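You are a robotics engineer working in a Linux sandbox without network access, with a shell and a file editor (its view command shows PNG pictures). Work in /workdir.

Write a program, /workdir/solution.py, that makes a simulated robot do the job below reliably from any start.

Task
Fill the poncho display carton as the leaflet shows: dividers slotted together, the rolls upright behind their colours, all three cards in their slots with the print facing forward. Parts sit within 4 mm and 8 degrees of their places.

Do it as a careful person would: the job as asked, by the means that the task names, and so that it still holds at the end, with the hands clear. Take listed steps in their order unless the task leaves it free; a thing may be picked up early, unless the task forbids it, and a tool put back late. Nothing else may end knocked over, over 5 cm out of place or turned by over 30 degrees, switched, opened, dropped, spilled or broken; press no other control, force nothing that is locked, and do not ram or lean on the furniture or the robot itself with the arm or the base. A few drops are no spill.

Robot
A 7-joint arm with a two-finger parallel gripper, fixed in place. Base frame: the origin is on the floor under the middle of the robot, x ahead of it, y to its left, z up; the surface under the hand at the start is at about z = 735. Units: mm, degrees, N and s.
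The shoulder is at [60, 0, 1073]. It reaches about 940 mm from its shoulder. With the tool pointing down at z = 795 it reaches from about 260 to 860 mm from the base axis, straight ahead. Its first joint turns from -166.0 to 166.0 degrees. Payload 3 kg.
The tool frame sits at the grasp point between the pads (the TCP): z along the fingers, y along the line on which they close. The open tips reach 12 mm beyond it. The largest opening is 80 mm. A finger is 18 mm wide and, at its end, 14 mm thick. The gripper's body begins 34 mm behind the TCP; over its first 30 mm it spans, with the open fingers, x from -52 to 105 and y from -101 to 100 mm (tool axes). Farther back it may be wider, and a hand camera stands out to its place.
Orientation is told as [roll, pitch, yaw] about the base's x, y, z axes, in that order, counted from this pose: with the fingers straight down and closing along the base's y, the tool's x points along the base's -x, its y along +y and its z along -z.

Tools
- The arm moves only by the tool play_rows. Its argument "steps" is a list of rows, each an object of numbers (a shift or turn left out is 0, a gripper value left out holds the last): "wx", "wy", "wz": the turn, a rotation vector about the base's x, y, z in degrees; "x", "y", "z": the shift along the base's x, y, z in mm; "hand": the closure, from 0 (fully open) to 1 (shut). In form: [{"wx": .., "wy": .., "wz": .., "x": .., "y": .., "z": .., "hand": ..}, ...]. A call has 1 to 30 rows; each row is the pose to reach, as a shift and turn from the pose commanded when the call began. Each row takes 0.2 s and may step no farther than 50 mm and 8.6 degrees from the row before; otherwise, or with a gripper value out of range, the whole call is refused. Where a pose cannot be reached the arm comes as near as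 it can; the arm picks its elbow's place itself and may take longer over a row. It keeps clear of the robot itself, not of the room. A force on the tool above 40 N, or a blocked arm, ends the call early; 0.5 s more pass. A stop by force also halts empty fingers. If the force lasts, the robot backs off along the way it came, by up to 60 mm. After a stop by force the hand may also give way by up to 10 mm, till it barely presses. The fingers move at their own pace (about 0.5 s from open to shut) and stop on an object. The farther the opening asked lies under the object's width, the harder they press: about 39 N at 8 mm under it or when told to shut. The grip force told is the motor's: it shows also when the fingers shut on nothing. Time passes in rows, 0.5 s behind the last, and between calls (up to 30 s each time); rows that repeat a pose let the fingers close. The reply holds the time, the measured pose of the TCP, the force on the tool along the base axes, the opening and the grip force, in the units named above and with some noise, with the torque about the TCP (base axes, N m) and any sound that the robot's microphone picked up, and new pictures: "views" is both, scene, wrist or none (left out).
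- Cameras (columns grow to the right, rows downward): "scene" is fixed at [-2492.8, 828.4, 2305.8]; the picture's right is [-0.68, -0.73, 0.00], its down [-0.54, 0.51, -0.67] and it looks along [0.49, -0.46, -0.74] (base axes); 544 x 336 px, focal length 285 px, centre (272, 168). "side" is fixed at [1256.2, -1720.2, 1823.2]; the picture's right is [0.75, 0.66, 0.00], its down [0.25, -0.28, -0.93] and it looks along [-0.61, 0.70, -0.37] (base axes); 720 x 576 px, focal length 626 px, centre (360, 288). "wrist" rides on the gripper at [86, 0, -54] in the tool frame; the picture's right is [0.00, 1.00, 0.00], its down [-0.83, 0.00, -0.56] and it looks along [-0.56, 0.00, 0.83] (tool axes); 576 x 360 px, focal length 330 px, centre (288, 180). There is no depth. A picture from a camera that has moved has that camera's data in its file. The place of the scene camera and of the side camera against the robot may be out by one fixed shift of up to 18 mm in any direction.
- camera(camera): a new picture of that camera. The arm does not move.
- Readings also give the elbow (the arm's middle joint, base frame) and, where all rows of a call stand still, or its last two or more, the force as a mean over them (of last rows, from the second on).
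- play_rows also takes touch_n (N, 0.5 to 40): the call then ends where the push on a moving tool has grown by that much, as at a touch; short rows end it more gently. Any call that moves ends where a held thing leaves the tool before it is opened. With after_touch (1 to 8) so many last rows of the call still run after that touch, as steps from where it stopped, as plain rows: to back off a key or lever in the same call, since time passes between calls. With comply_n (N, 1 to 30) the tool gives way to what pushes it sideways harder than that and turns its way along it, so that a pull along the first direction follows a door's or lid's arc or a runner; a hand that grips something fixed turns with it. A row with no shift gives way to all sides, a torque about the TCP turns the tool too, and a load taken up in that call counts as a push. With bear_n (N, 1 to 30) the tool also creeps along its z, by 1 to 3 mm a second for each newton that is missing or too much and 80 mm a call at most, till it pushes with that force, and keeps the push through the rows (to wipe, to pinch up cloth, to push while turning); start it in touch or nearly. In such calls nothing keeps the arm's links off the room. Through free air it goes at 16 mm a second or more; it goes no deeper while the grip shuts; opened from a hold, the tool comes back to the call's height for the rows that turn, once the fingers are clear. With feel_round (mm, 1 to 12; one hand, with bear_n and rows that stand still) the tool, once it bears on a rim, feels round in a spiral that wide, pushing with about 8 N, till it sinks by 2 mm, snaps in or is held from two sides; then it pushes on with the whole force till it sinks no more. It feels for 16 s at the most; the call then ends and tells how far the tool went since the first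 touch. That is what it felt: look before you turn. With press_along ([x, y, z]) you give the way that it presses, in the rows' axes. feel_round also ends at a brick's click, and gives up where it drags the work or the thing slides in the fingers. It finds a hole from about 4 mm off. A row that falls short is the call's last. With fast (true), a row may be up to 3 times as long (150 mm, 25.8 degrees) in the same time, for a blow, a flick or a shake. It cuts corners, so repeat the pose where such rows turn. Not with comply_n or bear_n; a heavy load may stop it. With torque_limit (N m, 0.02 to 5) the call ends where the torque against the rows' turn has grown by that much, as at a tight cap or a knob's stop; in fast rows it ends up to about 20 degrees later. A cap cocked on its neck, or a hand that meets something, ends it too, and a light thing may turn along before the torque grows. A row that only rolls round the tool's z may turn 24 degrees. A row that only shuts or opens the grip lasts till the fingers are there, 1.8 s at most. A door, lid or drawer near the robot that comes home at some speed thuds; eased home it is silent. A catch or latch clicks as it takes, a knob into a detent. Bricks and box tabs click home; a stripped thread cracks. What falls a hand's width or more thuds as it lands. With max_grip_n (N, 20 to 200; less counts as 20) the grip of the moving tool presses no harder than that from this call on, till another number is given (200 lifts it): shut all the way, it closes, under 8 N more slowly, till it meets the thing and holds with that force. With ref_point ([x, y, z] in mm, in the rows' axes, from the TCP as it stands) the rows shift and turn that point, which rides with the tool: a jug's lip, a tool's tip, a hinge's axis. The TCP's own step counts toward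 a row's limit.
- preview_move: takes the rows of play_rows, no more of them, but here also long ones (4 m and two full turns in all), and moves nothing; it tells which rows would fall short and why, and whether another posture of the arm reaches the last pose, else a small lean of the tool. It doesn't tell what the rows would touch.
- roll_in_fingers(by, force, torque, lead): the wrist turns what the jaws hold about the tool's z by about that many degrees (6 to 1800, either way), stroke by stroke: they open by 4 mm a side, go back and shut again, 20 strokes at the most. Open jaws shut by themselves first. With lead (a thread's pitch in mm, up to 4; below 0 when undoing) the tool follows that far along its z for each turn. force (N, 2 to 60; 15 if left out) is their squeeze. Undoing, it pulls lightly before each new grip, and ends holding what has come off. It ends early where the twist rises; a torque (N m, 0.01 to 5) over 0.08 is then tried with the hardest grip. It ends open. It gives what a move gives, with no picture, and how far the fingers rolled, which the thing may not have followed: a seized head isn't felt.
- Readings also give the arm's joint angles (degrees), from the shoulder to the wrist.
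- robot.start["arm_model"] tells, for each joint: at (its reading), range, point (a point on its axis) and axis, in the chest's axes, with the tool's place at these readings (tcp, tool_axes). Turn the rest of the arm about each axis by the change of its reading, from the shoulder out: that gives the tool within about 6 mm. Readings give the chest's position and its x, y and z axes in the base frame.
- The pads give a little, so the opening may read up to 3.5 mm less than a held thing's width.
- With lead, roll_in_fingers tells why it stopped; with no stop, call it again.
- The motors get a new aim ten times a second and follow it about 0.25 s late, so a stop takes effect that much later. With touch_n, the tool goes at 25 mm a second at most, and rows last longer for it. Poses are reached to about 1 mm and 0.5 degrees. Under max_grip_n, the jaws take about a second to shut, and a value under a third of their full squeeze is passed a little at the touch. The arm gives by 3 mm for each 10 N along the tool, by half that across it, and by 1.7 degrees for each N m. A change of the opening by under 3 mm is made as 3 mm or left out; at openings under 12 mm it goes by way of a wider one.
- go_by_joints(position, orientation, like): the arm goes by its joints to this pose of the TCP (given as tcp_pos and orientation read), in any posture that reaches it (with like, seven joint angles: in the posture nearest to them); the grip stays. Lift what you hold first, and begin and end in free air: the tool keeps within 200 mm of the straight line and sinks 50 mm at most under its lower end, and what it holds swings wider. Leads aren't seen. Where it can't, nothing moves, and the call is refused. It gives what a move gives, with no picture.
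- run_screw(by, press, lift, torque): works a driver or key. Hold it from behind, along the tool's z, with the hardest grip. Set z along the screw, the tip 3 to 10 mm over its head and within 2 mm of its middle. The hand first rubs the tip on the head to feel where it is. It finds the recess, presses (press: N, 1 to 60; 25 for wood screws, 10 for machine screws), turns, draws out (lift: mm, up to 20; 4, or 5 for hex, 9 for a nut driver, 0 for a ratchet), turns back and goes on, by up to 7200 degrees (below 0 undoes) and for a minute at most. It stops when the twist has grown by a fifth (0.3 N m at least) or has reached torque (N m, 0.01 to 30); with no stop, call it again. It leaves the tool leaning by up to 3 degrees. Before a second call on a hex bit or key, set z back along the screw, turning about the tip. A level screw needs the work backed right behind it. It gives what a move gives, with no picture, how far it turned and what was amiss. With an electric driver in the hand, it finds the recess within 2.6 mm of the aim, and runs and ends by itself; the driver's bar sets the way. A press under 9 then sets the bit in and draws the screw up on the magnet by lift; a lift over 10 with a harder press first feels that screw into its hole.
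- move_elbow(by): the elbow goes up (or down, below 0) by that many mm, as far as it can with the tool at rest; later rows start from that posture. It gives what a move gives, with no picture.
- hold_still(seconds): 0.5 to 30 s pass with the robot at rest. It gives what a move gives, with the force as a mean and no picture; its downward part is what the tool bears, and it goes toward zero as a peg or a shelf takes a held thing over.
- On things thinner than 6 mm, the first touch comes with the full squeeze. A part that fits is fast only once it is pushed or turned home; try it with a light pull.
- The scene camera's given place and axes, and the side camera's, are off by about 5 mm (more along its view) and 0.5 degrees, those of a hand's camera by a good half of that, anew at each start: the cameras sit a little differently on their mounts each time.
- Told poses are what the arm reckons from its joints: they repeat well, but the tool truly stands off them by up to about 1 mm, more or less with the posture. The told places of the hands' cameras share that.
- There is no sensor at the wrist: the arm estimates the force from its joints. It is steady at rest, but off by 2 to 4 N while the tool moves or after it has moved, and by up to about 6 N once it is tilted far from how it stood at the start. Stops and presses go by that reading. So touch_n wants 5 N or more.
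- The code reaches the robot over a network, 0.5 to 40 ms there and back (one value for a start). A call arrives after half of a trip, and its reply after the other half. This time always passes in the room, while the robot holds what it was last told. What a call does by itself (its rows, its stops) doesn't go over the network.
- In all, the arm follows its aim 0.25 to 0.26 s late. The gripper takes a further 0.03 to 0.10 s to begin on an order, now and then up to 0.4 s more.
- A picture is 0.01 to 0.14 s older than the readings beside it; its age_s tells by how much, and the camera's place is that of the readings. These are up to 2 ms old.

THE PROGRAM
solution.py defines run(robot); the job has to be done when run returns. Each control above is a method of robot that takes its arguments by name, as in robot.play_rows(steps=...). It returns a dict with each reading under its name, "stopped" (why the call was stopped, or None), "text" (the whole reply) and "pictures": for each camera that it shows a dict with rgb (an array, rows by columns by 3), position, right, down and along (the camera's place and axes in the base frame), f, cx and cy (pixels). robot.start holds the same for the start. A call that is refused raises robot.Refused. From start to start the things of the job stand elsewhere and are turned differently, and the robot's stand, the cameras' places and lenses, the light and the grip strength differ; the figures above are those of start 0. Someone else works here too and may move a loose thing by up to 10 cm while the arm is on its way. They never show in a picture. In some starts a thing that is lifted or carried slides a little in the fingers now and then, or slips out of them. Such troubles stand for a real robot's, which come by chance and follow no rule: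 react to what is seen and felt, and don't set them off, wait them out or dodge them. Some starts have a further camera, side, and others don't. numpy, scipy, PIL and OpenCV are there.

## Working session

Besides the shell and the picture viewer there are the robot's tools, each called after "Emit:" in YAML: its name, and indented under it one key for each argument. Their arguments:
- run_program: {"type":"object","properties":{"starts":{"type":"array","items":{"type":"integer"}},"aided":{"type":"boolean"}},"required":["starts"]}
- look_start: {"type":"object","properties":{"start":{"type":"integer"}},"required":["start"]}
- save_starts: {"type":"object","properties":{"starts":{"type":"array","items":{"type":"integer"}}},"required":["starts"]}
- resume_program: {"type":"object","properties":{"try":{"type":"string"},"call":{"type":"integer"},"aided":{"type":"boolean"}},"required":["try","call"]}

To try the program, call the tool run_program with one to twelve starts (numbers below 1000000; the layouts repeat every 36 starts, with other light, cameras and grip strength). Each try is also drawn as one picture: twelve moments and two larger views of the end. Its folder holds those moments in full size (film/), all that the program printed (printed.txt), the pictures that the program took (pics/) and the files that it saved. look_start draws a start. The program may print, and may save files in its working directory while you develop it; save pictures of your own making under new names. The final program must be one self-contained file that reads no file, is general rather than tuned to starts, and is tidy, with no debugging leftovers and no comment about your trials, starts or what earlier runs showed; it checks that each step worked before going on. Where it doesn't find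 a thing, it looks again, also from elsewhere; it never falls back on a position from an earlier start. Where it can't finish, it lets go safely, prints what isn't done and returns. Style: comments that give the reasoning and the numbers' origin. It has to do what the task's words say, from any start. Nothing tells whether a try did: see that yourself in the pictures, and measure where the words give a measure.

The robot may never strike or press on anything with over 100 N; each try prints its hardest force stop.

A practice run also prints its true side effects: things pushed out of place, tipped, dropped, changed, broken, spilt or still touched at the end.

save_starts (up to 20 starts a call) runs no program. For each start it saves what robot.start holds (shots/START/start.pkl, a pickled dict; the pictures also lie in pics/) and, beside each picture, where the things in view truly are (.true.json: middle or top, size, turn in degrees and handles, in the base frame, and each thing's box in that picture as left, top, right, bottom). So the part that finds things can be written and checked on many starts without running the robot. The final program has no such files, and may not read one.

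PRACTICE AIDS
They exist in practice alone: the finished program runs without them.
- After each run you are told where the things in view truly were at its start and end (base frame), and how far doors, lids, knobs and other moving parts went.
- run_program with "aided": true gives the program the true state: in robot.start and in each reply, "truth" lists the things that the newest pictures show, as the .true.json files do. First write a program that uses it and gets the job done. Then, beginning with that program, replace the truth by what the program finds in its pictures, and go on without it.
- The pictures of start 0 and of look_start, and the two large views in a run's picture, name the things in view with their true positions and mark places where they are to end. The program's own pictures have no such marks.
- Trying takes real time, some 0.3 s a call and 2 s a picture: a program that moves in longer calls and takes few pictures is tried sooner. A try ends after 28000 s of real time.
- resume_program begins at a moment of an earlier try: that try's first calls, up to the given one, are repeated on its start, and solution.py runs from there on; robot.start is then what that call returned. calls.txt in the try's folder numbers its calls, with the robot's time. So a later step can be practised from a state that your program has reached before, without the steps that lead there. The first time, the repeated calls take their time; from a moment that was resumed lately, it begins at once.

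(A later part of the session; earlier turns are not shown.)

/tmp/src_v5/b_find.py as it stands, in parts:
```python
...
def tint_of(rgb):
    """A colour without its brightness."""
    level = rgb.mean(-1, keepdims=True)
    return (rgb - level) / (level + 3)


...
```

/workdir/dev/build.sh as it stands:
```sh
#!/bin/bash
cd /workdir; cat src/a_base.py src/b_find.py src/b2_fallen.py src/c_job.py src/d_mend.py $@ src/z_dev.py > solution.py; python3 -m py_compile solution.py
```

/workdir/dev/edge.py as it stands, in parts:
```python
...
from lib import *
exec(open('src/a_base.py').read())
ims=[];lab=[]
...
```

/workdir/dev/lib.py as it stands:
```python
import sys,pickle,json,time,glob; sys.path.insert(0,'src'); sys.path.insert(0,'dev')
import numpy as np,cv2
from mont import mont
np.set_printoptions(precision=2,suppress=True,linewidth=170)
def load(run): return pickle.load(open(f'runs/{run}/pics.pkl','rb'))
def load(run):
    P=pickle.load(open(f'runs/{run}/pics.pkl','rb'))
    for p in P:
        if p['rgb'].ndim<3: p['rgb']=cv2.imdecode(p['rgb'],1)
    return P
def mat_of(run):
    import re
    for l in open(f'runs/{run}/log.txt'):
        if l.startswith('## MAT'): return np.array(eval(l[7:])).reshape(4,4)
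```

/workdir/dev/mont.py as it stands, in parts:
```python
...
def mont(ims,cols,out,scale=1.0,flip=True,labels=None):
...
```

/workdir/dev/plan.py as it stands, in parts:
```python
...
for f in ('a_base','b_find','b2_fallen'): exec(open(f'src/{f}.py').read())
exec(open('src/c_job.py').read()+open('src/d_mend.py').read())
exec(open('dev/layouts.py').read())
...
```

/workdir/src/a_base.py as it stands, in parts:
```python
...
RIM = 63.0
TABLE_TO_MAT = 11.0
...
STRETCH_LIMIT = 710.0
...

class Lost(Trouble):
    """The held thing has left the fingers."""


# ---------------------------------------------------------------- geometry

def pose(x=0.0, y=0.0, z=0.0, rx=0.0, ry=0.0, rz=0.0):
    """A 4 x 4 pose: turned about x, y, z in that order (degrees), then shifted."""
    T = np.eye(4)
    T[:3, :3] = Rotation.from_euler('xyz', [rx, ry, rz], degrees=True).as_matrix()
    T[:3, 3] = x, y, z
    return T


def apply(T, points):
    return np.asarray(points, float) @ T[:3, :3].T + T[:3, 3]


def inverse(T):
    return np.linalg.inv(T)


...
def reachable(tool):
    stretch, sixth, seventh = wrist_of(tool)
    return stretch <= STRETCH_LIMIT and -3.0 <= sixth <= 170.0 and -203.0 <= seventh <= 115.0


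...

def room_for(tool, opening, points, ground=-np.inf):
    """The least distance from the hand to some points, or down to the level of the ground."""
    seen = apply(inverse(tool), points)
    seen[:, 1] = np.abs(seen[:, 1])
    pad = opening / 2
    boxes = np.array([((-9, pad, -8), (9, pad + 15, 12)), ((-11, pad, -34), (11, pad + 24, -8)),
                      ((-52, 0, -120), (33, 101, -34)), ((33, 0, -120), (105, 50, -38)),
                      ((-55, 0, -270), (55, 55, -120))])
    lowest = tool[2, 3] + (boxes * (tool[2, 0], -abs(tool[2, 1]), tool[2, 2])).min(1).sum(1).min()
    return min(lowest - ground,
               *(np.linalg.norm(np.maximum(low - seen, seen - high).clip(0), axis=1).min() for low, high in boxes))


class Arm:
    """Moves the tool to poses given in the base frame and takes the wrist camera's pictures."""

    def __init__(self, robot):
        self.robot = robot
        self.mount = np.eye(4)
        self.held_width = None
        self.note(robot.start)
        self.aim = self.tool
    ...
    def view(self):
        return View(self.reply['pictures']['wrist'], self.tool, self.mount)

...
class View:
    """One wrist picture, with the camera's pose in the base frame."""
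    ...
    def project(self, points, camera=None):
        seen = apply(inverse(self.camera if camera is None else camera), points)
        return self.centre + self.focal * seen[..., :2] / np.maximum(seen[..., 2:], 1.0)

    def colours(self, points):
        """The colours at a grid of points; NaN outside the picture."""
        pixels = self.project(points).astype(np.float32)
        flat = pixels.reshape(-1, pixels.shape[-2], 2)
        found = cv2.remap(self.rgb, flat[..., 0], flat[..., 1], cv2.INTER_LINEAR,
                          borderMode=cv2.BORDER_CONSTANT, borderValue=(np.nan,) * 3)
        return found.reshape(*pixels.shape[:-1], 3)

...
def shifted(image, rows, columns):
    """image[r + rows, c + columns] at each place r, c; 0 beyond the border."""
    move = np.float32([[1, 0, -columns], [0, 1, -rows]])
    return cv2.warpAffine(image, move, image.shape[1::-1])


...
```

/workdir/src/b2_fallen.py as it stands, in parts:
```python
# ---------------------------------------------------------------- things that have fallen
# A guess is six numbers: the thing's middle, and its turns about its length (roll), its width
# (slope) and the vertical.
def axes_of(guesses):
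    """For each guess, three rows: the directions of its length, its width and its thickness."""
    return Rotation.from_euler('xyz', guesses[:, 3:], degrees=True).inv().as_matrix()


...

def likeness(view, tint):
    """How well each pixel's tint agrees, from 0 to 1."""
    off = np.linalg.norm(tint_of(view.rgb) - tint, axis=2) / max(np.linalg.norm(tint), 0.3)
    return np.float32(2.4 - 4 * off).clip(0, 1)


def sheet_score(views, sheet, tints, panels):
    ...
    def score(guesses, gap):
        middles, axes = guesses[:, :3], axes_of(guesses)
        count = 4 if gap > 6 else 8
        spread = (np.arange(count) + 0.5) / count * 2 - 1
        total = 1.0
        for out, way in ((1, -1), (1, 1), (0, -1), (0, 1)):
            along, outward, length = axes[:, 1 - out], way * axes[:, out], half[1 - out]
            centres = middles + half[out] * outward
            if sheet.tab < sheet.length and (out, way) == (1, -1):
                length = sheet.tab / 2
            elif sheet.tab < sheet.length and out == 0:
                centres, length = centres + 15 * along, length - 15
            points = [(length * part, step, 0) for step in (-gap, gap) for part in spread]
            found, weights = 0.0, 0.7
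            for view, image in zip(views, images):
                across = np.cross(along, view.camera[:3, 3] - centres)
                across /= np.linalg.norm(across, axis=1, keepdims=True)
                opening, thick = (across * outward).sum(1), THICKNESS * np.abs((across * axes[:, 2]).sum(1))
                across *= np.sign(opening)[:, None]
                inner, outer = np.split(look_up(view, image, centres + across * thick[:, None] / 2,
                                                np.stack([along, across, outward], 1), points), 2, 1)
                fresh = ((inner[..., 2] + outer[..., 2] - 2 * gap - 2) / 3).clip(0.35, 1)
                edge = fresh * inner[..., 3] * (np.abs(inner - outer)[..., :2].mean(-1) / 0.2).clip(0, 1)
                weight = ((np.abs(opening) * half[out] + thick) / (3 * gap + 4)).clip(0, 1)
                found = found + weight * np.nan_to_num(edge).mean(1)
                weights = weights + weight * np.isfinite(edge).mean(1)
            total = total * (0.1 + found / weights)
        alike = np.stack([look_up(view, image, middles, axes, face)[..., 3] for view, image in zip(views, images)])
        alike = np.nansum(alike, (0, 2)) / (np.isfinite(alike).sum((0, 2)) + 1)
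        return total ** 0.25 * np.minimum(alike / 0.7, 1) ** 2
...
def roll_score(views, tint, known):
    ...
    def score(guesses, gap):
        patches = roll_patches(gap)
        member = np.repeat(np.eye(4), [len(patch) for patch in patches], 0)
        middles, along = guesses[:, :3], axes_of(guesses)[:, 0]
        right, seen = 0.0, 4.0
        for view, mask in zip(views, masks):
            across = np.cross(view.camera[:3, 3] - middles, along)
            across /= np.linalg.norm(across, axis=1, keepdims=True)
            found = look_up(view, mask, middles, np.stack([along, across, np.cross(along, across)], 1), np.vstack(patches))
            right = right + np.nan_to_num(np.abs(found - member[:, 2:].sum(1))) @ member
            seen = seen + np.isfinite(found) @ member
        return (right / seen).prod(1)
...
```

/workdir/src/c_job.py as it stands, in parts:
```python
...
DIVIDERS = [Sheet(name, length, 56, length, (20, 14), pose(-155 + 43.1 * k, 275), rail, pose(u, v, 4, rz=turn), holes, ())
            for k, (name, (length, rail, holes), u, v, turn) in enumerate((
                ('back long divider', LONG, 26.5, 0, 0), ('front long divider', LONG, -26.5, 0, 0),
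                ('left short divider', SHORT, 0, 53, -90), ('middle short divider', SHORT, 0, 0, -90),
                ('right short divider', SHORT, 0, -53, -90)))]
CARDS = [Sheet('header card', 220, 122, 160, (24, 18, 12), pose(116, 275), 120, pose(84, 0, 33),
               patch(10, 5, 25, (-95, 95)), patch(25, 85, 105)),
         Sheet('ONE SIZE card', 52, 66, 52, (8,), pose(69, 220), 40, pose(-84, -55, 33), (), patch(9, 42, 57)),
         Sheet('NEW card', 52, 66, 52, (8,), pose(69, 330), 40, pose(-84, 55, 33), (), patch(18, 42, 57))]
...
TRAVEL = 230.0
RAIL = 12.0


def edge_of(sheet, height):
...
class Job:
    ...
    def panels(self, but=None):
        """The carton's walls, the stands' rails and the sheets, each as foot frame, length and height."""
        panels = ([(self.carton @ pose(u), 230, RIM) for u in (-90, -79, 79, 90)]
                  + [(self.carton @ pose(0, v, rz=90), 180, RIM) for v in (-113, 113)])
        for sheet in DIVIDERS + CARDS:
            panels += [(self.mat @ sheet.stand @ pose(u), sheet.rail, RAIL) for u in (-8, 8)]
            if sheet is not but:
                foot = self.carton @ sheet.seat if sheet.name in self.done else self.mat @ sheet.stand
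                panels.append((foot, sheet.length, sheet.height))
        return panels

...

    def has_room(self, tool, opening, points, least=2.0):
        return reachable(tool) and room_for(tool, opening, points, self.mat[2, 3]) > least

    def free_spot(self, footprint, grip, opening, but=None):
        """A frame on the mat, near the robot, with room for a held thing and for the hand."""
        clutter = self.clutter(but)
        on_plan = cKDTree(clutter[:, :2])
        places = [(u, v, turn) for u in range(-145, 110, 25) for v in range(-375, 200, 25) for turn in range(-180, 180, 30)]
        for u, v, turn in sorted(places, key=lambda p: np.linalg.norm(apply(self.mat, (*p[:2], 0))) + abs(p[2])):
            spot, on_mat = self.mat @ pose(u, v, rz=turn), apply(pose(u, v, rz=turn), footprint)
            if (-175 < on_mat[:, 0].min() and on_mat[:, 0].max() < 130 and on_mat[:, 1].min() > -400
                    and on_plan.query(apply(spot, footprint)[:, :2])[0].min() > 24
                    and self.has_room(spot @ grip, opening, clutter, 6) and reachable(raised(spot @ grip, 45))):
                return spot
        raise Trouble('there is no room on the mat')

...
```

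View /tmp/m.png

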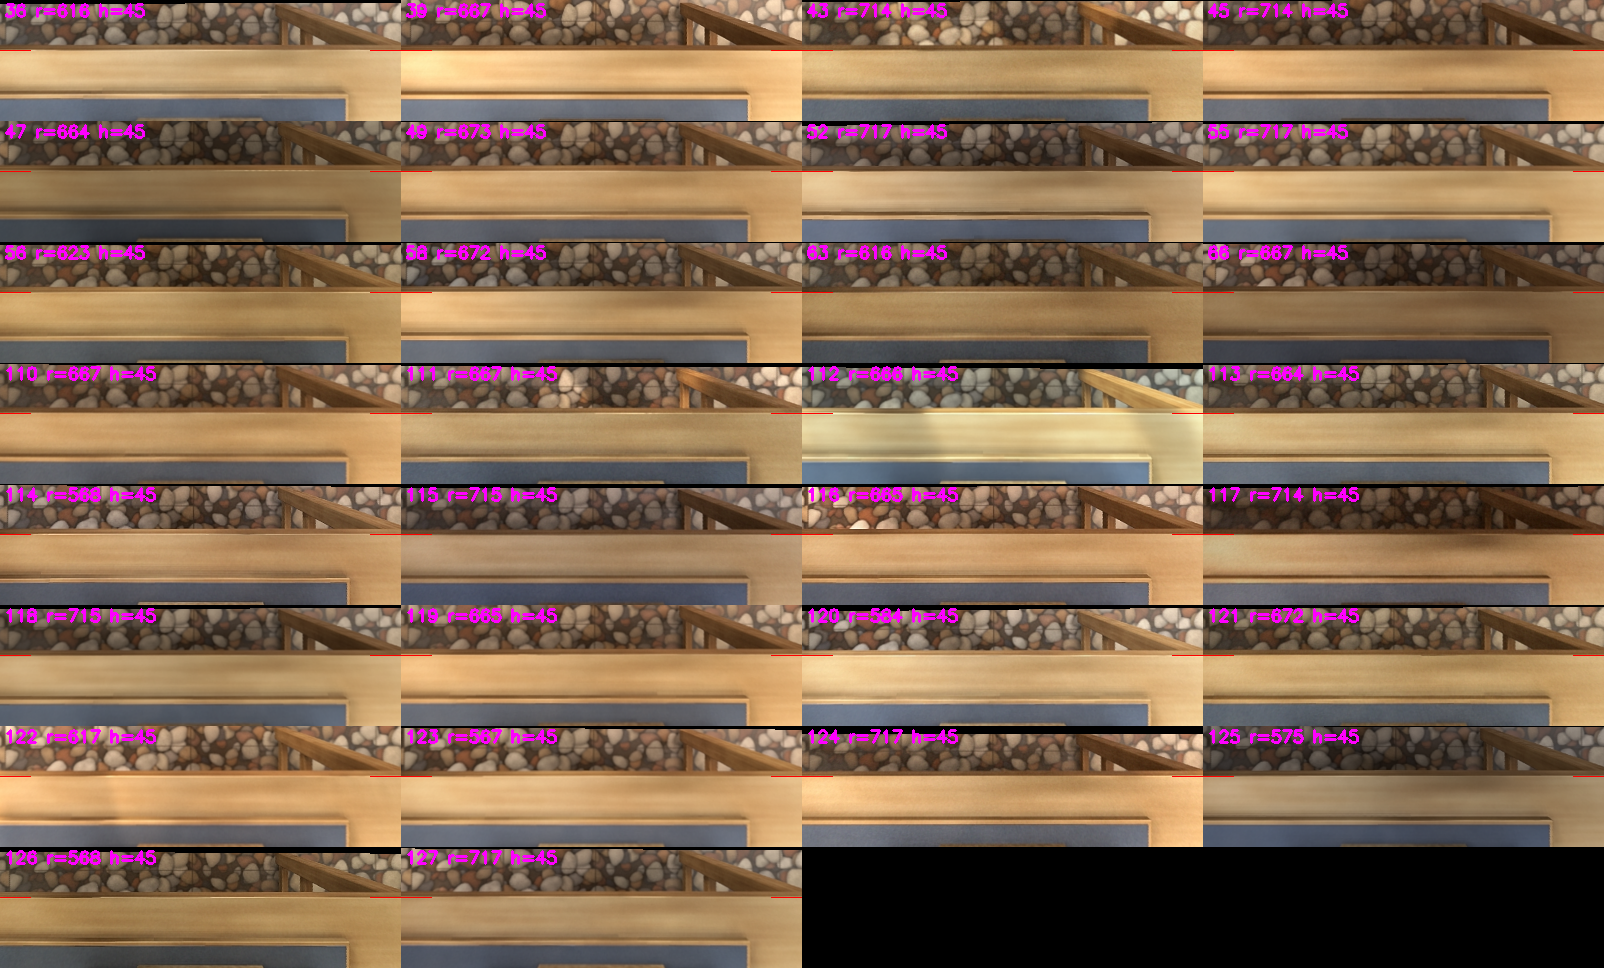

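```bash
cd /workdir; cat dev/fall3.py dev/fallr.py; for s in 121 122 123 125 127; do echo == $s; grep "^##" runs/020_start$s/log.txt | grep -v "track\|sheet \|grip \|rolls\|MAT\|cal\|spot\|rack" | cut -c1-170 | head -24; done
```

```text
import sys,time; sys.path.insert(0,'dev')
from lib import *
exec(''.join(open('src/'+f).read() for f in ('a_base.py','b_find.py','b2_fallen.py','b3_roll.py','c_job.py')))
def log(*a): pass
ALL=DIVIDERS+CARDS
def panel(T,L,H): return apply(T,[(0,-L/2,0),(0,L/2,0),(0,L/2,H),(0,-L/2,H)])
cases=[('019',111,13,0,0),('019',112,33,4,4),('019',113,33,4,4),('019',115,23,2,2),('019',117,19,1,1),('019',118,30,3,3),('019',119,30,3,3),
('019',112,40,5,4),('019',113,40,5,4),('019',114,32,5,2),('019',115,30,5,2),('019',116,36,5,3),('019',117,26,5,1),('019',118,37,5,3),('019',119,37,5,3),('019',114,25,2,2),
('015',100,28,3,3),('015',101,18,1,1),('015',103,25,2,2),('015',102,52,5,4),('015',104,55,5,4)]
NEAR={0:(-121,180,28,88,0,90),13:(85,215,70,85,10,90),14:(116,275,61,90,0,90),15:(-69,275,28,90,0,90),16:(-27,275,38,85,0,90),17:(-50,75,60,85,20,90),18:(-95,150,28,80,0,50),19:(85,250,60,70,0,90)}
near='near' in sys.argv
sel=[int(a) for a in sys.argv[1:] if a!='near'] or range(len(cases))
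ims=[];lab=[]
for n in sel:
    r,s,i,k,nd=cases[n]
    run=f'{r}_start{s}'; P=load(run); M=mat_of(run); sheet=ALL[k]
    V=[View(p,p['tool'],p['mount']) for p in P[i:i+(5 if r=='019' else 4)]]
    C=P[i]['bench']
    p=[p for p in P if p['name'].startswith('find_mat')][0]; v0=View(p,p['tool'],p['mount'])
    tints={o.name:np.nanmedian(tint_of(v0.colours(apply(M@o.stand,[(0,y*o.length,z*o.height) for y in np.linspace(-.4,.4,9) for z in (.6,.7,.8,.9)]))),0) for o in ALL}
    T=[tints[sheet.name]]+([tints['ONE SIZE card']] if k>4 else [])
    known=[panel(C@o.seat if j<nd else M@o.stand,o.length,o.height) for j,o in enumerate(ALL) if j!=k]
    known+=[panel(C@pose(u),230,63) for u in (-90,-79,79,90)]+[panel(C@pose(0,v,rz=90),180,63) for v in (-113,113)]
    rng=np.random.default_rng(0); t=time.time()
    N=300000; g=scatter(rng,M,np.linspace(sheet.stand[:2,3],(0,0),N)+rng.normal(0,50,(N,2)),np.array([sheet.length,sheet.height]))
    if near:
        g0=NEAR[n]; g=np.r_[apply(M,g0[:3]),g0[3:]]+[0,0,0,0,0,heading(M)]
        g=g+rng.normal(size=(20000,6))*[6,12,6,10,8,5]; g[::2,3]=180-g[::2,3]; g[::3,4]*=-1; g[::5,5]+=180
    sc=sheet_score(V,sheet,T,np.array(known))
    sc0=sc; sc=lambda g,gap: sc0(g,gap)*(apply(inverse(M),g[:,:3])[:,0]<150)
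    G,S=climb(sc,g,rng,(10,7,5,4,3,2.2,1.6,1.2))
    A=axes_of(G[:1])[0]
    far=[j for j in range(len(G)) if np.linalg.norm(G[j,:3]-G[0,:3])>8]
    print(n,s,k,apply(inverse(M),G[0,:3]),A[0]@M[:3,:3],A[2]@M[:3,:3],S[0].round(2),S[far[0]].round(2) if far else '',[sc(G[:1],gap)[0].round(2).item() for gap in (9,5,3)],round(time.time()-t),flush=True)
    for v in V[:4]:
        im=v.rgb.astype(np.uint8).copy(); c=np.array([(-1,-1,0),(1,-1,0),(1,1,0),(-1,1,0)])*(sheet.length/2,sheet.height/2,0)
        px=v.project(G[0,:3]+c@A)
        cv2.polylines(im,[(px*8).astype(np.int32)],True,(0,255,255),1,cv2.LINE_AA,3); ims.append(im[:,60:-60]); lab.append(f'{n}:{s}')
mont(ims,4,"/tmp/m.png",0.9,labels=lab)
import sys,time; sys.path.insert(0,'dev')
from lib import *
exec(''.join(open('src/'+f).read() for f in ('a_base.py','b_find.py','b2_fallen.py','b3_roll.py','c_job.py')))
def log(*a): pass
cases=[(100,33,'yellow'),(100,41,'green'),(100,41,'yellow'),(103,36,'green'),(104,49,'green'),(104,49,'red'),(106,39,'blue'),(106,39,'red')]
ims=[];lab=[]
for s,i,col in cases:
    run=f'015_start{s}'; P=load(run); M=mat_of(run)
    V=[View(p,p['tool'],p['mount']) for p in P[i:i+4]]
    rolls=[]
    for v in V:
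        for r in find_rolls(v,M@pose(-20,-130),260,380):
            if not any(np.linalg.norm(r.place-o.place)<30 for o in rolls): rolls.append(r)
    tint=np.median([r.tint for r in rolls if r.colour==col],0)
    rng=np.random.default_rng(0); t=time.time()
    g=scatter(rng,apply(M,(-40,-220,21)),220,np.array([60,0]),60000)
    sc=roll_score(V,tint,[r.place for r in rolls])
    G,S=climb(sc,g,rng,(9,7,5,4,3,2.2))
    print(s,col,len(rolls),apply(inverse(M),G[0,:3]),axes_of(G[:1])[0,0]@M[:3,:3],S[:3].round(2),round(time.time()-t),flush=True)
    for v in V:
        im=v.rgb.astype(np.uint8).copy(); im=(np.repeat((2.4-4*np.linalg.norm(tint_of(v.rgb)-tint,axis=2)/np.linalg.norm(tint)).clip(0,1)[...,None],3,2)*255).astype(np.uint8) if len(sys.argv)>1 else im; A=axes_of(G[:1])[0]
        for z in (0,21,61,87,100):
            R=23 if z<99 else 6
            c=np.array([(z-50,R*np.cos(a),R*np.sin(a)) for a in np.linspace(0,6.28,24)])
            cv2.polylines(im,[(v.project(G[0,:3]+c@A)*8).astype(np.int32)],True,(255,0,255),1,cv2.LINE_AA,3)
        c=np.clip(v.project(G[:1,:3])[0].astype(int),(80,80),(496,280))
        ims.append(im[c[1]-80:c[1]+80,c[0]-80:c[0]+80]); lab.append(str(s))
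mont(ims,8,'/tmp/m.png',1.3,labels=lab)
== 121
## DROPPING back long divider
## DROP 5.16 [-29.42 -15.91 255.54]
## TROUBLE forced drop
## TROUBLE the back long divider is not in its stand
## FIRST [ 13.84 -44.92  42.41] 0.69
## FOUND [ 13.53 -44.9   42.34] [-0.03  0.94 -0.34] [-0.   -0.34 -0.94] 0.85
## WAYS [1.22 1.22 0.06 0.06]
## OFF [ 140.54 -320.6    42.61] 0.00 -0.01
## TROUBLE the back long divider lies where the fingers cannot get under it
## FIRST [ 14.27 -45.11  41.62] 0.68
## FOUND [ 13.49 -44.95  41.95] [-0.02  0.94 -0.34] [-0.01 -0.34 -0.94] 0.85
## WAYS [1.21 1.21 0.06 0.06]
## OFF [ 140.5  -320.47   42.54] 0.01 -0.02
## TROUBLE the back long divider lies where the fingers cannot get under it
## FIRST [ 14.8  -45.3   42.14] 0.67
## FOUND [ 13.45 -45.02  42.31] [-0.02  0.94 -0.34] [-0.01 -0.34 -0.94] 0.85
## WAYS [1.2  1.2  0.06 0.06]
## OFF [ 140.45 -320.59   42.77] -0.01 -0.02
## TROUBLE the back long divider lies where the fingers cannot get under it
== 122
## seated back_long_divider 0.00 -6 True -0.10 [ 0.74 -0.7  -0.1 ]
## seated front_long_divider 0.00 -6 True 0.00 [ 0.44 -1.42  0.  ]
## DROPPING left short divider
## DROP 4.38 [-74.13 170.24 251.88]
## TROUBLE forced drop
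## TROUBLE the left short divider is not in its stand
## FIRST [-96.21 184.2    9.66] 0.74
## FOUND [-96.18 184.05   9.78] [-0.55 -0.83 -0.11] [-0.06 -0.1   0.99] 0.79
## WAYS [0.16 0.16 3.23 3.23]
## OFF [  -3.97 -106.32    9.73] -0.06 0.00
## TROUBLE the left short divider lies where the fingers cannot get under it
## FIRST [-95.43 184.32   9.43] 0.74
## FOUND [-95.53 184.16   9.07] [-0.55 -0.83 -0.1 ] [ 0.04  0.09 -0.99] 0.78
## WAYS [3.03 3.03 0.16 0.16]
## OFF [  -3.4  -106.33    8.66] 0.04 0.01
## TROUBLE the left short divider lies where the fingers cannot get under it
## FIRST [-95.88 184.14   9.51] 0.74
## FOUND [-96.   184.15   9.96] [0.55 0.83 0.11] [-0.06 -0.1   0.99] 0.78
## WAYS [3.22 3.22 0.16 0.16]
## OFF [  -3.81 -106.24    9.88] -0.06 0.00
## TROUBLE the left short divider lies where the fingers cannot get under it
== 123
## DROPPING back long divider
## DROP 4.49 [-87.63 118.48 252.37]
## TROUBLE forced drop
## TROUBLE the back long divider is not in its stand
## FIRST [-37.59  55.77  44.57] 0.55
## FOUND [-37.19  50.61  64.41] [0.03 0.98 0.18] [ 0.02 -0.18  0.98] 0.52
## WAYS [0.57 0.57 0.45 0.45]
## OFF [ 145.78 -225.23   63.67] 0.02 0.03
## RESCUE 44.71 45 80 [ 0.  98.5 44. ] [ 0.   -0.71 -0.71] [0. 0. 1.] [ 0.47 -0.38 -0.8 ]
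## ENTRY [-0.1  -0.58  0.07]
## SCOOP MISSED
## FIRST [-17.68  39.39  61.87] 0.51
## FOUND [-18.64  44.79  42.85] [-0.21 -0.92 -0.33] [ 0.02 -0.35  0.94] 0.70
## WAYS [1.7  1.7  0.23 0.23]
## OFF [ 108.98 -224.97   45.51] -0.02 -0.10
## RESCUE 77.35 45 50 [ 0.  98.5 12. ] [ 0. -1. -0.] [ 0. -1.  0.] [-0.16 -0.4  -0.9 ]
## ENTRY [ 0.36  0.19 -0.23]
## levelled 12.44
## STAND 0.00 15.50
## STAND -1.00 15.50
## STAND 1.00 3.60
## FIRST [-191.31  202.1    25.96] 0.51
## FOUND [-189.91  204.37   26.99] [-0.    1.    0.01] [-0.97  0.   -0.23] 0.48
## FIRST [-189.66  206.02   27.01] 0.47
== 125
## seated back_long_divider 0.00 -6 True -0.20 [ 0.32 -0.36 -0.2 ]
## seated front_long_divider 0.00 -6 True -0.10 [ 0.29 -1.08 -0.1 ]
## DROPPING left short divider
## DROP 4.34 [-73.68 176.27 251.69]
## TROUBLE forced drop
## TROUBLE the left short divider is not in its stand
## FIRST [-97.13 179.01   8.03] 0.73
## FOUND [-96.96 179.18   8.08] [-0.59 -0.81 -0.09] [ 0.03  0.09 -1.  ] 0.76
## WAYS [2.84 2.84 0.18 0.18]
## OFF [  -5.47 -112.21    7.32] 0.03 0.03
## TROUBLE the left short divider lies where the fingers cannot get under it
## FIRST [-97.41 179.34   8.28] 0.72
## FOUND [-97.06 179.29   8.12] [-0.58 -0.81 -0.09] [-0.04 -0.08  1.  ] 0.76
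## WAYS [0.19 0.19 2.92 2.92]
## OFF [  -5.56 -112.08    7.64] 0.04 0.02
## TROUBLE the left short divider lies where the fingers cannot get under it
## FIRST [-97.14 179.16   7.92] 0.73
## FOUND [-97.09 179.11   7.79] [0.58 0.81 0.09] [-0.03 -0.09  1.  ] 0.75
## WAYS [2.83 2.83 0.18 0.18]
## OFF [  -5.54 -112.18    6.91] 0.03 0.03
## TROUBLE the left short divider lies where the fingers cannot get under it
== 127
## seated back_long_divider 0.00 -6 True 0.00 [ 0.15 -0.86  0.  ]
## seated front_long_divider 0.00 -6 True -0.30 [ 0.2  -1.29 -0.3 ]
## DROPPING left short divider
## DROP 4.44 [-74.43 162.3  252.13]
## TROUBLE forced drop
## TROUBLE the left short divider is not in its stand
## FIRST [-62.48 142.93  27.39] 0.70
## FOUND [-62.4  142.91  27.55] [-0.74 -0.67 -0.  ] [-0.67  0.74  0.08] 0.73
## WAYS [0.48 0.48 0.21 0.21]
## OFF [   4.91 -130.24   -0.34] 0.67 1.00
## RESCUE -17.03 0 16 [ 0.   21.67 44.  ] [ 0.  0. -1.] [0. 0. 1.] [-0.05  0.07 -1.  ]
## ENTRY [-0.17 -0.48 -0.17]
## levelled -0.17
## TROUBLE it slipped out of the fingers
## FIRST [-170.62   75.39   -0.04] 0.81
## FOUND [-170.43   75.43   -0.08] [-0.5  -0.87 -0.  ] [-0.    0.01 -1.  ] 0.85
## WAYS [0.14 0.14 2.27 2.27]
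## OFF [-125.89 -185.59    0.09] 0.00 -0.01
## TROUBLE the left short divider lies where the fingers cannot get under it
## FIRST [-170.75   75.5    -0.38] 0.80
## FOUND [-170.48   75.53   -0.3 ] [-0.5  -0.87 -0.01] [ 0.01  0.   -1.  ] 0.84
## WAYS [0.14 0.14 2.17 2.17]
## OFF [-125.93 -185.46   -0.5 ] 0.01 0.01
## TROUBLE the left short divider lies where the fingers cannot get under it
```

```bash
cd /workdir; rm -rf /tmp/src_v6; cp -r src /tmp/src_v6; python3 - <<'E'
import re
p='src/a_base.py'; s=open(p).read()
s=s.replace('''    """A 4 x 4 pose: turned about x, y, z in that order (degrees), then shifted."""
    T = np.eye(4)
    T[:3, :3] = Rotation.from_euler('xyz', [rx, ry, rz], degrees=True).as_matrix()
    T[:3, 3] = x, y, z
    return T
''','''    """A 4 x 4 pose: turned about x, y, z in that order (degrees), then shifted. Arrays give a stack."""
    values = np.stack(np.broadcast_arrays(x, y, z, rx, ry, rz), -1)
    T = np.zeros((*values.shape[:-1], 4, 4))
    T[..., :3, :3] = Rotation.from_euler('xyz', values[..., 3:], degrees=True).as_matrix()
    T[..., :3, 3], T[..., 3, 3] = values[..., :3], 1.0
    return T
''')
s=s.replace('''class Lost(Trouble):
    """The held thing has left the fingers."""
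''','''class Lost(Trouble):
    """The held thing has left the fingers."""


class Stuck(Trouble):
    """Trying again would not help."""
''')
s=s.replace("return stretch <= STRETCH_LIMIT and","return 230.0 <= stretch <= STRETCH_LIMIT and")
a=s.index('def room_for'); b=s.index('class Arm:')
s=s[:a]+'''def hand_boxes(opening):
    """The half of the hand on its +y side, as boxes in the tool frame (two corners of each)."""
    pad = opening / 2
    return np.array([((-9, pad, -8), (9, pad + 15, 12)), ((-11, pad, -34), (11, pad + 24, -8)),
                     ((-52, 0, -120), (33, 101, -34)), ((33, 0, -120), (105, 50, -38)),
                     ((-55, 0, -270), (55, 55, -120))])


def hand_corners(tool, opening):
    half = np.array([corner for box in hand_boxes(opening) for corner in product(*box.T)])
    return apply(tool, np.vstack([half, half * (1, -1, 1)]))


def room_for(tool, opening, points):
    """The least distance from the hand to some points."""
    seen = apply(inverse(tool), points)
    seen[:, 1] = np.abs(seen[:, 1])
    return min(np.linalg.norm(np.maximum(low - seen, seen - high).clip(0), axis=1).min()
               for low, high in hand_boxes(opening))


'''+s[b:]
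open(p,'w').write(s)

p='src/b2_fallen.py'; s=open(p).read()
a=s.index('# A guess is six'); b=s.index('def likeness')
s=s[:a]+'''# A guess is a frame in the thing's middle, with y along its length; for a sheet, x is its normal.

def look_up(view, image, middles, axes, points):
    """The image's values at points given along each guess's axes; NaN outside the picture."""
    turn = view.camera[:3, :3].astype(np.float32)
    seen = np.float32(points) @ (np.float32(axes) @ turn) + np.float32(middles - view.camera[:3, 3])[:, None] @ turn
    pixels = seen[..., :2] * (view.focal / seen[..., 2:]) + view.centre
    return cv2.remap(image, np.float32(pixels), None, cv2.INTER_LINEAR,
                     borderMode=cv2.BORDER_CONSTANT, borderValue=(np.nan,) * 4)


def scatter(rng, places, length, width):
    """Guesses in the mat frame at places on its plan: flat, steep, sloping or on end, on whatever may bear them."""
    count = len(places)
    lean = rng.choice((0, 0, 45, 90, 90, 135), count) + rng.normal(0, 14, count)
    slope = rng.normal(0, rng.choice((4, 20), count)) + 90 * (rng.random(count) < 0.06)
    turn = rng.choice((0, 180), count) + rng.normal(0, rng.choice((5, 90), count))
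    guesses = pose(*places.T, rx=slope, rz=turn) @ pose(ry=lean)
    guesses[:, 2, 3] = np.abs(guesses[:, 2, 1:3]) @ (length, width) / 2 + rng.choice((0, 0, 10, 10, 62), count)
    return guesses


def vary(rng, guesses, amounts):
    """The guesses, moved at random: most along their length and about it, which shows least."""
    steps = rng.normal(size=(len(guesses), 6)) * (0.6, 1.2, 0.6, 0.5, 1.5, 0.5)
    return guesses @ pose(*(steps.T * amounts))


def climb(rng, score, guesses, gaps):
    """Breed the best guesses, judged ever more finely; gives the winner and its score."""
    def rate(guesses, gap):
        return np.concatenate([score(guesses[first:first + 5000], gap) for first in range(0, len(guesses), 5000)])

    for stage, gap in enumerate(gaps):
        guesses = guesses[np.argsort(-rate(guesses, gap))]
        niches = np.round(guesses[:, :3, 1:] * (2, 2, 1 / 15)).astype(int)
        guesses = guesses[np.sort(np.unique(niches, axis=0, return_index=True)[1])[:max(20, 2500 >> stage)]]
        for _ in range(5 + 2 * stage):
            trials = vary(rng, np.repeat(guesses, 16, 0), np.tile(np.linspace(0, gap, 16), len(guesses)))
            scores = rate(trials, gap).reshape(-1, 16)
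            guesses = trials[16 * np.arange(len(guesses)) + scores.argmax(1)]
    return guesses[scores.max(1).argmax()], scores.max()


'''+s[b:]
s=s.replace("        middles, axes = guesses[:, :3], axes_of(guesses)\n        count","        middles, axes = guesses[:, :3, 3], guesses[:, :3, [1, 2, 0]].transpose(0, 2, 1)\n        count")
s=s.replace("middles, along = guesses[:, :3], axes_of(guesses)[:, 0]","middles, along = guesses[:, :3, 3], guesses[:, :3, 1]")
open(p,'w').write(s)

p='src/c_job.py'; s=open(p).read()
s=s.replace("RAIL = 12.0\n","RAIL = 12.0\nBOARD_FRONT, BOARD_SIDE, TABLE_FRONT = -185.0, 421.0, -225.0\n")
s=s.replace('''                  + [(self.carton @ pose(0, v, rz=90), 180, RIM) for v in (-113, 113)])
''','''                  + [(self.carton @ pose(0, v, rz=90), 180, RIM) for v in (-113, 113)]
                  + [(self.mat @ pose(BOARD_FRONT, z=-TABLE_TO_MAT), 2 * BOARD_SIDE, TABLE_TO_MAT),
                     (self.mat @ pose(TABLE_FRONT, z=-TABLE_TO_MAT - 30), 1000, 30)])
''')
s=s.replace('''    def has_room(self, tool, opening, points, least=2.0):
        return reachable(tool) and room_for(tool, opening, points, self.mat[2, 3]) > least
''','''    def room(self, tool, opening, clutter):
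        """How far the hand stays from the clutter, the board and the table; 0 out of reach."""
        u, v, z = apply(inverse(self.mat), hand_corners(tool, opening)).T
        off_board = np.max([z, BOARD_FRONT - u, np.abs(v) - BOARD_SIDE], 0)
        off_ground = np.minimum(off_board, np.maximum(z + TABLE_TO_MAT, TABLE_FRONT - u)).min()
        return min(off_ground, room_for(tool, opening, clutter)) if off_ground > 0 and reachable(tool) else 0.0
''')
s=s.replace("and self.has_room(spot @ grip, opening, clutter, 6) and","and self.room(spot @ grip, opening, clutter) > 6 and")
open(p,'w').write(s)
E
cat > dev/fall3.py <<'E'
import sys,time; sys.path.insert(0,'dev')
from lib import *
exec(''.join(open('src/'+f).read() for f in ('a_base.py','b_find.py','b2_fallen.py','c_job.py','d_mend.py')))
def log(*a): pass
ALL=DIVIDERS+CARDS
cases=[('019',111,13,0,0),('019',112,33,4,4),('019',113,33,4,4),('019',115,23,2,2),('019',117,19,1,1),('019',118,30,3,3),('019',119,30,3,3),
('019',112,40,5,4),('019',113,40,5,4),('019',114,32,5,2),('019',115,30,5,2),('019',116,36,5,3),('019',117,26,5,1),('019',118,37,5,3),('019',119,37,5,3),('019',114,25,2,2),
('015',100,28,3,3),('015',101,18,1,1),('015',103,25,2,2),('015',102,52,5,4),('015',104,55,5,4)]
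sel=[a for a in sys.argv[1:]] or range(len(cases))
ims=[];lab=[]
for n in sel:
    if ':' in str(n):
        r,s,i,cnt,k,nd=n.split(':'); s,i,cnt,k,nd=map(int,(s,i,cnt,k,nd))
    else:
        r,s,i,k,nd=cases[int(n)]; cnt=5 if r=='019' else 4
    run=f'{r}_start{s}'; P=load(run); M=mat_of(run); sheet=ALL[k]
    V=[View(p,p['tool'],p['mount']) for p in P[i:i+cnt]]
    J=Job.__new__(Job); J.mat=M; J.carton=P[i]['bench']; J.done=[o.name for o in ALL[:nd]]
    p=[p for p in P if p['name'].startswith('find_mat')][0]; v0=View(p,p['tool'],p['mount'])
    tints={o.name:np.nanmedian(tint_of(v0.colours(apply(M@o.stand,[(0,y*o.length,z*o.height) for y in np.linspace(-.4,.4,9) for z in (.6,.7,.8,.9)]))),0) for o in ALL}
    T=[tints[sheet.name]]+([tints['ONE SIZE card']] if k>4 else [])
    known=np.array([apply(foot, np.array([(0, -1, 0), (0, 1, 0), (0, 1, 2), (0, -1, 2)]) * (0, length, height) / 2) for foot, length, height in J.panels(sheet)])
    rng=np.random.default_rng(0); t=time.time()
    N=250000; g=M@scatter(rng,np.linspace(sheet.stand[:2,3],(-40,0),N)+rng.normal(0,70,(N,2)),sheet.length,sheet.height)
    sc0=sheet_score(V,sheet,T,known)
    sc=lambda g,gap: sc0(g,gap)*(apply(inverse(M),g[:,:3,3])[:,0]<150)
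    G,S=climb(rng,sc,g,(10,7,5,4,3,2.2,1.6,1.2))
    A=inverse(M)@G
    print(n,s,k,A[:3,3],A[:3,1],A[:3,0],S.round(2),round(time.time()-t),flush=True)
    for v in V[:4]:
        im=v.rgb.astype(np.uint8).copy(); c=np.array([(0,-1,-1),(0,1,-1),(0,1,1),(0,-1,1)])*(0,sheet.length/2,sheet.height/2)
        px=v.project(apply(G,c))
        cv2.polylines(im,[(px*8).astype(np.int32)],True,(0,255,255),1,cv2.LINE_AA,3); ims.append(im[:,60:-60]); lab.append(f'{n}:{s}')
mont(ims,4,"/tmp/m.png",0.9,labels=lab)
E
grep -n "PIC" runs/020_start123/log.txt | sed -E 's/ p=.*PIC/ PIC/' | awk '{print $3, $NF}' | sed -E 's/.*\/([a-z_]+\/[a-z_]+\/look) /\1 /' | tr '\n' ';' | cut -c1-2500
```

```text
calibrate/find_carton/look 0;calibrate/find_carton/look 1;calibrate/find_carton/look 2;calibrate/find_carton/look 3;calibrate/look_at/look 4;calibrate/look_at/look 5;calibrate/look_at/look 6;calibrate/look_at/look 7;calibrate/look_at/look 8;calibrate/look_at/look 9;calibrate/look_at/look 10;calibrate/look_at/look 11;find_mat/look_at/look 12;survey_rolls/look_at/look 13;see_sheet/look_at/look 14;take_sheet/take_sheet/look 15;see_sheet/look_at/look 16;see_sheet/look_at/look 17;find_fallen_sheet/views_round/look 18;find_fallen_sheet/views_round/look 19;find_fallen_sheet/views_round/look 20;find_fallen_sheet/views_round/look 21;find_fallen_sheet/views_round/look 22;search/views_round/look 23;search/views_round/look 24;search/views_round/look 25;search/views_round/look 26;search/views_round/look 27;fit_sheets/restand/look 28;fit_sheets/restand/look 29;fit_sheets/restand/look 30;find_fallen_sheet/views_round/look 31;find_fallen_sheet/views_round/look 32;find_fallen_sheet/views_round/look 33;find_fallen_sheet/views_round/look 34;find_fallen_sheet/views_round/look 35;search/views_round/look 36;search/views_round/look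 37;search/views_round/look 38;search/views_round/look 39;search/views_round/look 40;fit_sheets/restand/look 41;fit_sheets/restand/look 42;fit_sheets/restand/look 43;fit_sheets/restand/look 44;find_fallen_sheet/views_round/look 45;find_fallen_sheet/views_round/look 46;find_fallen_sheet/views_round/look 47;find_fallen_sheet/views_round/look 48;find_fallen_sheet/views_round/look 49;search/views_round/look 50;search/views_round/look 51;search/views_round/look 52;search/views_round/look 53;search/views_round/look 54;find_fallen_sheet/views_round/look 55;find_fallen_sheet/views_round/look 56;find_fallen_sheet/views_round/look 57;find_fallen_sheet/views_round/look 58;find_fallen_sheet/views_round/look 59;search/views_round/look 60;search/views_round/look 61;search/views_round/look 62;search/views_round/look 63;search/views_round/look 64;find_fallen_sheet/views_round/look 65;find_fallen_sheet/views_round/look 66;find_fallen_sheet/views_round/look 67;find_fallen_sheet/views_round/look 68;find_fallen_sheet/views_round/look 69;search/views_round/look 70;search/views_round/look 71;search/views_round/look 72;search/views_round/look 73;search/views_round/look 74;find_fallen_sheet/views_round/look 75;find_fallen_sheet/views_round/look 76;find_fallen_sheet/views_round/look 77;find_fallen_sheet/views_round/look 78;find_fallen_sheet/views_round/look 79;search/views_rou
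```

```bash
cd /workdir; export OMP_NUM_THREADS=1; (python3 dev/fall3.py 0 1 2 3 4 5 6 7 8 9 10 11 > /tmp/f1.txt 2>&1; cp /tmp/m.png /tmp/m1.png) & python3 dev/fall3.py 12 13 14 15 16 17 18 19 20 > /tmp/f2.txt 2>&1; wait; cat /tmp/f1.txt /tmp/f2.txt; python3 dev/fall3.py 020:123:18:10:0:0 020:123:45:5:0:0
```

```text
0 111 0 [-115.19  177.66   35.44] [-0.03  1.    0.07] [ 0.99  0.05 -0.17] 0.62 21
1 112 4 [-46.35  45.09  63.82] [-0.91 -0.42  0.02] [-0.03  0.   -1.  ] 0.67 20
2 113 4 [-88.1  144.09  -0.1 ] [-0.98 -0.22 -0.  ] [ 0.   -0.01 -1.  ] 0.81 20
3 115 2 [-59.21  91.55  64.  ] [-0.79 -0.62 -0.  ] [ 0.   -0.01  1.  ] 0.72 19
4 117 1 [-140.77  273.32   11.77] [ 0. -1. -0.] [ 0.  0. -1.] 0.84 19
5 118 3 [-54.82 275.19  10.91] [ 0. -1. -0.] [ 0.01 -0.    1.  ] 0.82 19
6 119 3 [-31.9  130.82  50.9 ] [-0.58 -0.62  0.53] [ 0.01 -0.66 -0.75] 0.79 20
7 112 5 [114.92 277.27  28.18] [-0.06 -1.   -0.  ] [-0.63  0.04 -0.77] 0.79 20
8 113 5 [ 93.47 274.89  41.48] [-0.   -1.    0.01] [-0.67 -0.   -0.74] 0.82 20
9 114 5 [ 93.36 272.23  41.1 ] [-0. -1. -0.] [-0.68  0.   -0.74] 0.83 20
10 115 5 [-65.33 215.43  44.8 ] [-0.9 -0.3 -0.3] [ 0.32 -0.01 -0.95] 0.67 23
11 116 5 [ 54.14 197.44  82.58] [-0.31 -0.84  0.44] [-0.85  0.03 -0.53] 0.7 25
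12 117 5 [ 97.72 276.65  39.76] [-0.   -1.    0.02] [-0.64 -0.01 -0.77] 0.77 22
13 118 5 [ 71.52 208.51  73.57] [ 0.03 -0.98  0.19] [-0.99 -0.06 -0.14] 0.61 22
14 119 5 [149.66 110.33 105.06] [ 0.14  0.97 -0.2 ] [-0.47 -0.11 -0.88] 0.49 21
15 114 2 [-69.02 275.81  28.32] [ 0.  1. -0.] [ 1.   -0.    0.01] 0.67 20
16 100 3 [-22.31 278.22  37.14] [ 0.    1.   -0.01] [ 1. -0.  0.] 0.71 16
17 101 1 [-47.85  57.92  73.31] [0.02 0.91 0.41] [ 1.    0.01 -0.05] 0.79 16
18 103 2 [-74.21 145.49  56.22] [-0.61 -0.68 -0.41] [-0.75  0.66  0.01] 0.7 16
19 102 5 [ 73.23 282.89  53.83] [ 0.  1. -0.] [ 0.86 -0.    0.51] 0.59 16
20 104 5 [ 73.57 273.6   58.39] [-0.  1.  0.] [0.73 0.   0.69] 0.7 17
020:123:18:10:0:0 123 0 [-37.58  56.65  45.22] [0.05 0.93 0.37] [ 0.01 -0.37  0.93] 0.63 46
020:123:45:5:0:0 123 0 [-156.93  271.54  109.19] [0.01 0.   1.  ] [-1.   -0.    0.01] 0.66 24
```

View /tmp/m.png

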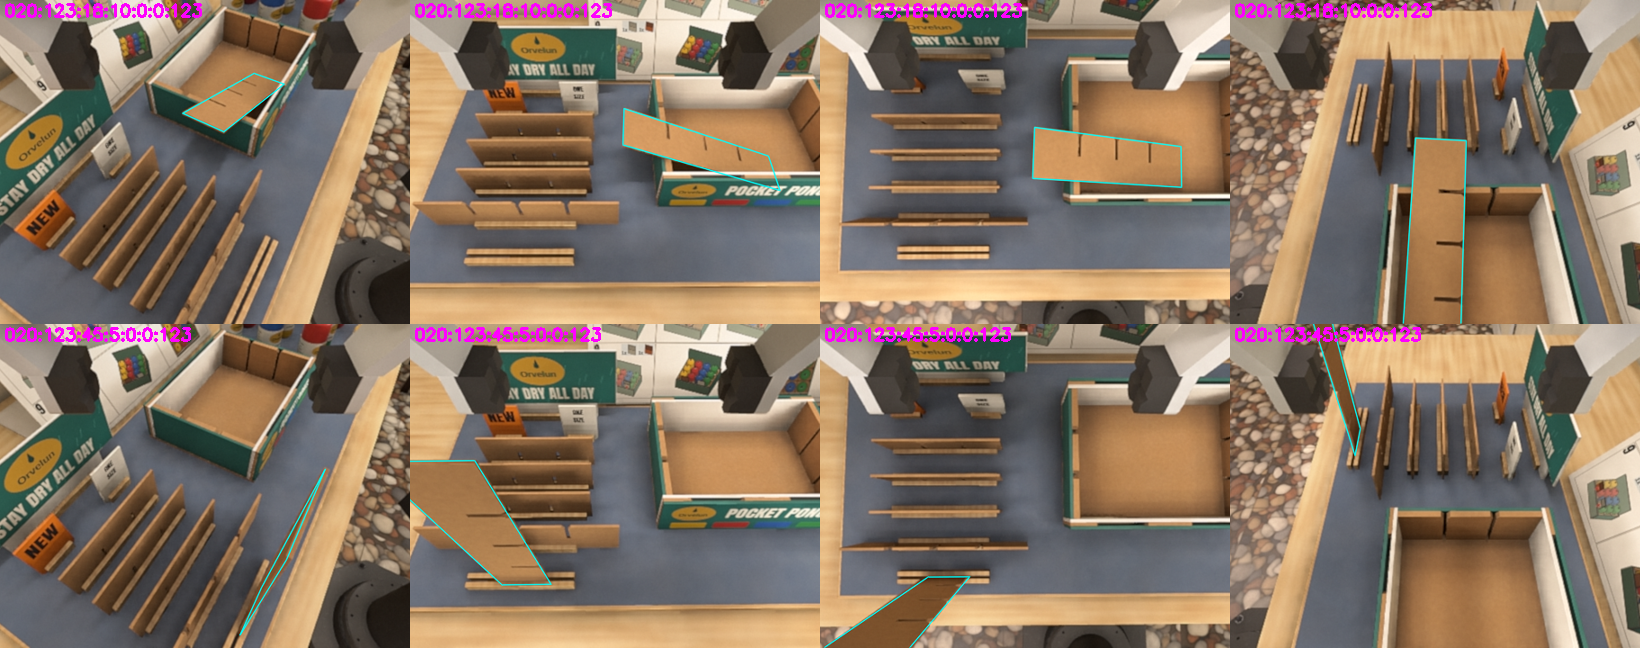

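```bash
cd /workdir; grep -n "STOP\|^## \(FOUND\|RESCUE\|ENTRY\|SCOOP\|TROUBLE\|STAND\|track\|level\)\|grasp" runs/020_start123/log.txt | sed -n '14,70p' | cut -c1-210
```

```text
163:## levelled 12.44
168:138 t=321.0 fit_sheets/restand/put_in_stand {'touch_n': 7} p=[-153.02  291.13  236.94] F=[-2.0, 0.8, 1.9] w=2.5 g=25.0 q3=2.0 STOP: stopped in row 4: touch
169:## STAND 0.00 15.50
171:140 t=323.0 fit_sheets/restand/put_in_stand {'touch_n': 7} p=[-154.5   291.2   236.94] F=[-1.0, -0.8, 1.5] w=2.5 g=24.7 q3=2.3 STOP: stopped in row 4: touch
172:## STAND -1.00 15.50
174:142 t=325.9 fit_sheets/restand/put_in_stand {'touch_n': 7} p=[-152.67  291.2   225.04] F=[-1.5, -1.2, 1.1] w=2.5 g=25.0 q3=2.5 STOP: stopped in row 7: touch
175:## STAND 1.00 3.60
200:## FOUND [-189.91  204.37   26.99] [-0.    1.    0.01] [-0.97  0.   -0.23] 0.48
222:## FOUND [-217.56  -48.42   12.44] [-0. -1.  0.] [ 0.94 -0.   -0.35] 0.48
223:## TROUBLE the back long divider was not found
248:## FOUND [-189.71  205.44   27.01] [-0. -1. -0.] [-0.97  0.   -0.23] 0.47
270:## FOUND [-192.02  141.43   23.38] [-0. -1. -0.] [ 0.96 -0.    0.29] 0.45
271:## TROUBLE the back long divider was not found
298:## FOUND [-189.7   211.31   23.57] [-0.  1. -0.] [-0.98 -0.   -0.18] 0.54
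301:## RESCUE 40.65 0 16 [ 0.  98.5 12. ] [ 0.   -0.5   0.87] [0. 1. 0.] [ 0.15 -0.5  -0.85]
308:## ENTRY [-0.12 -0.33  0.09]
312:262 t=824.7 fit_sheets/restand/grasp/set_jaws {'max_grip_n': 40} p=[-191.98  309.87   39.34] F=[-3.0, -0.8, 0.9] w=0.0 g=19.4 q3=-5.4
313:## SCOOP MISSED
341:## FOUND [-183.25  212.17   24.67] [0.01 1.   0.01] [ 0.95 -0.01  0.3 ] 0.52
344:## RESCUE 40.65 0 16 [ 0.  98.5 12. ] [ 0.   -0.5   0.87] [0. 1. 0.] [ 0.25 -0.49 -0.83]
351:## ENTRY [-0.22 -0.14 -0.15]
355:297 t=935.5 fit_sheets/restand/grasp/set_jaws {'max_grip_n': 40} p=[-186.26  310.78   41.04] F=[-2.6, -0.8, 1.0] w=0.0 g=19.8 q3=-7.3
356:## SCOOP MISSED
382:## FOUND [-217.3   153.95   14.46] [ 0.01 -1.    0.01] [ 0.94  0.   -0.35] 0.43
405:## FOUND [-214.63  152.62   13.67] [-0.   -1.   -0.02] [-0.91 -0.    0.42] 0.42
406:## TROUBLE the back long divider was not found
```

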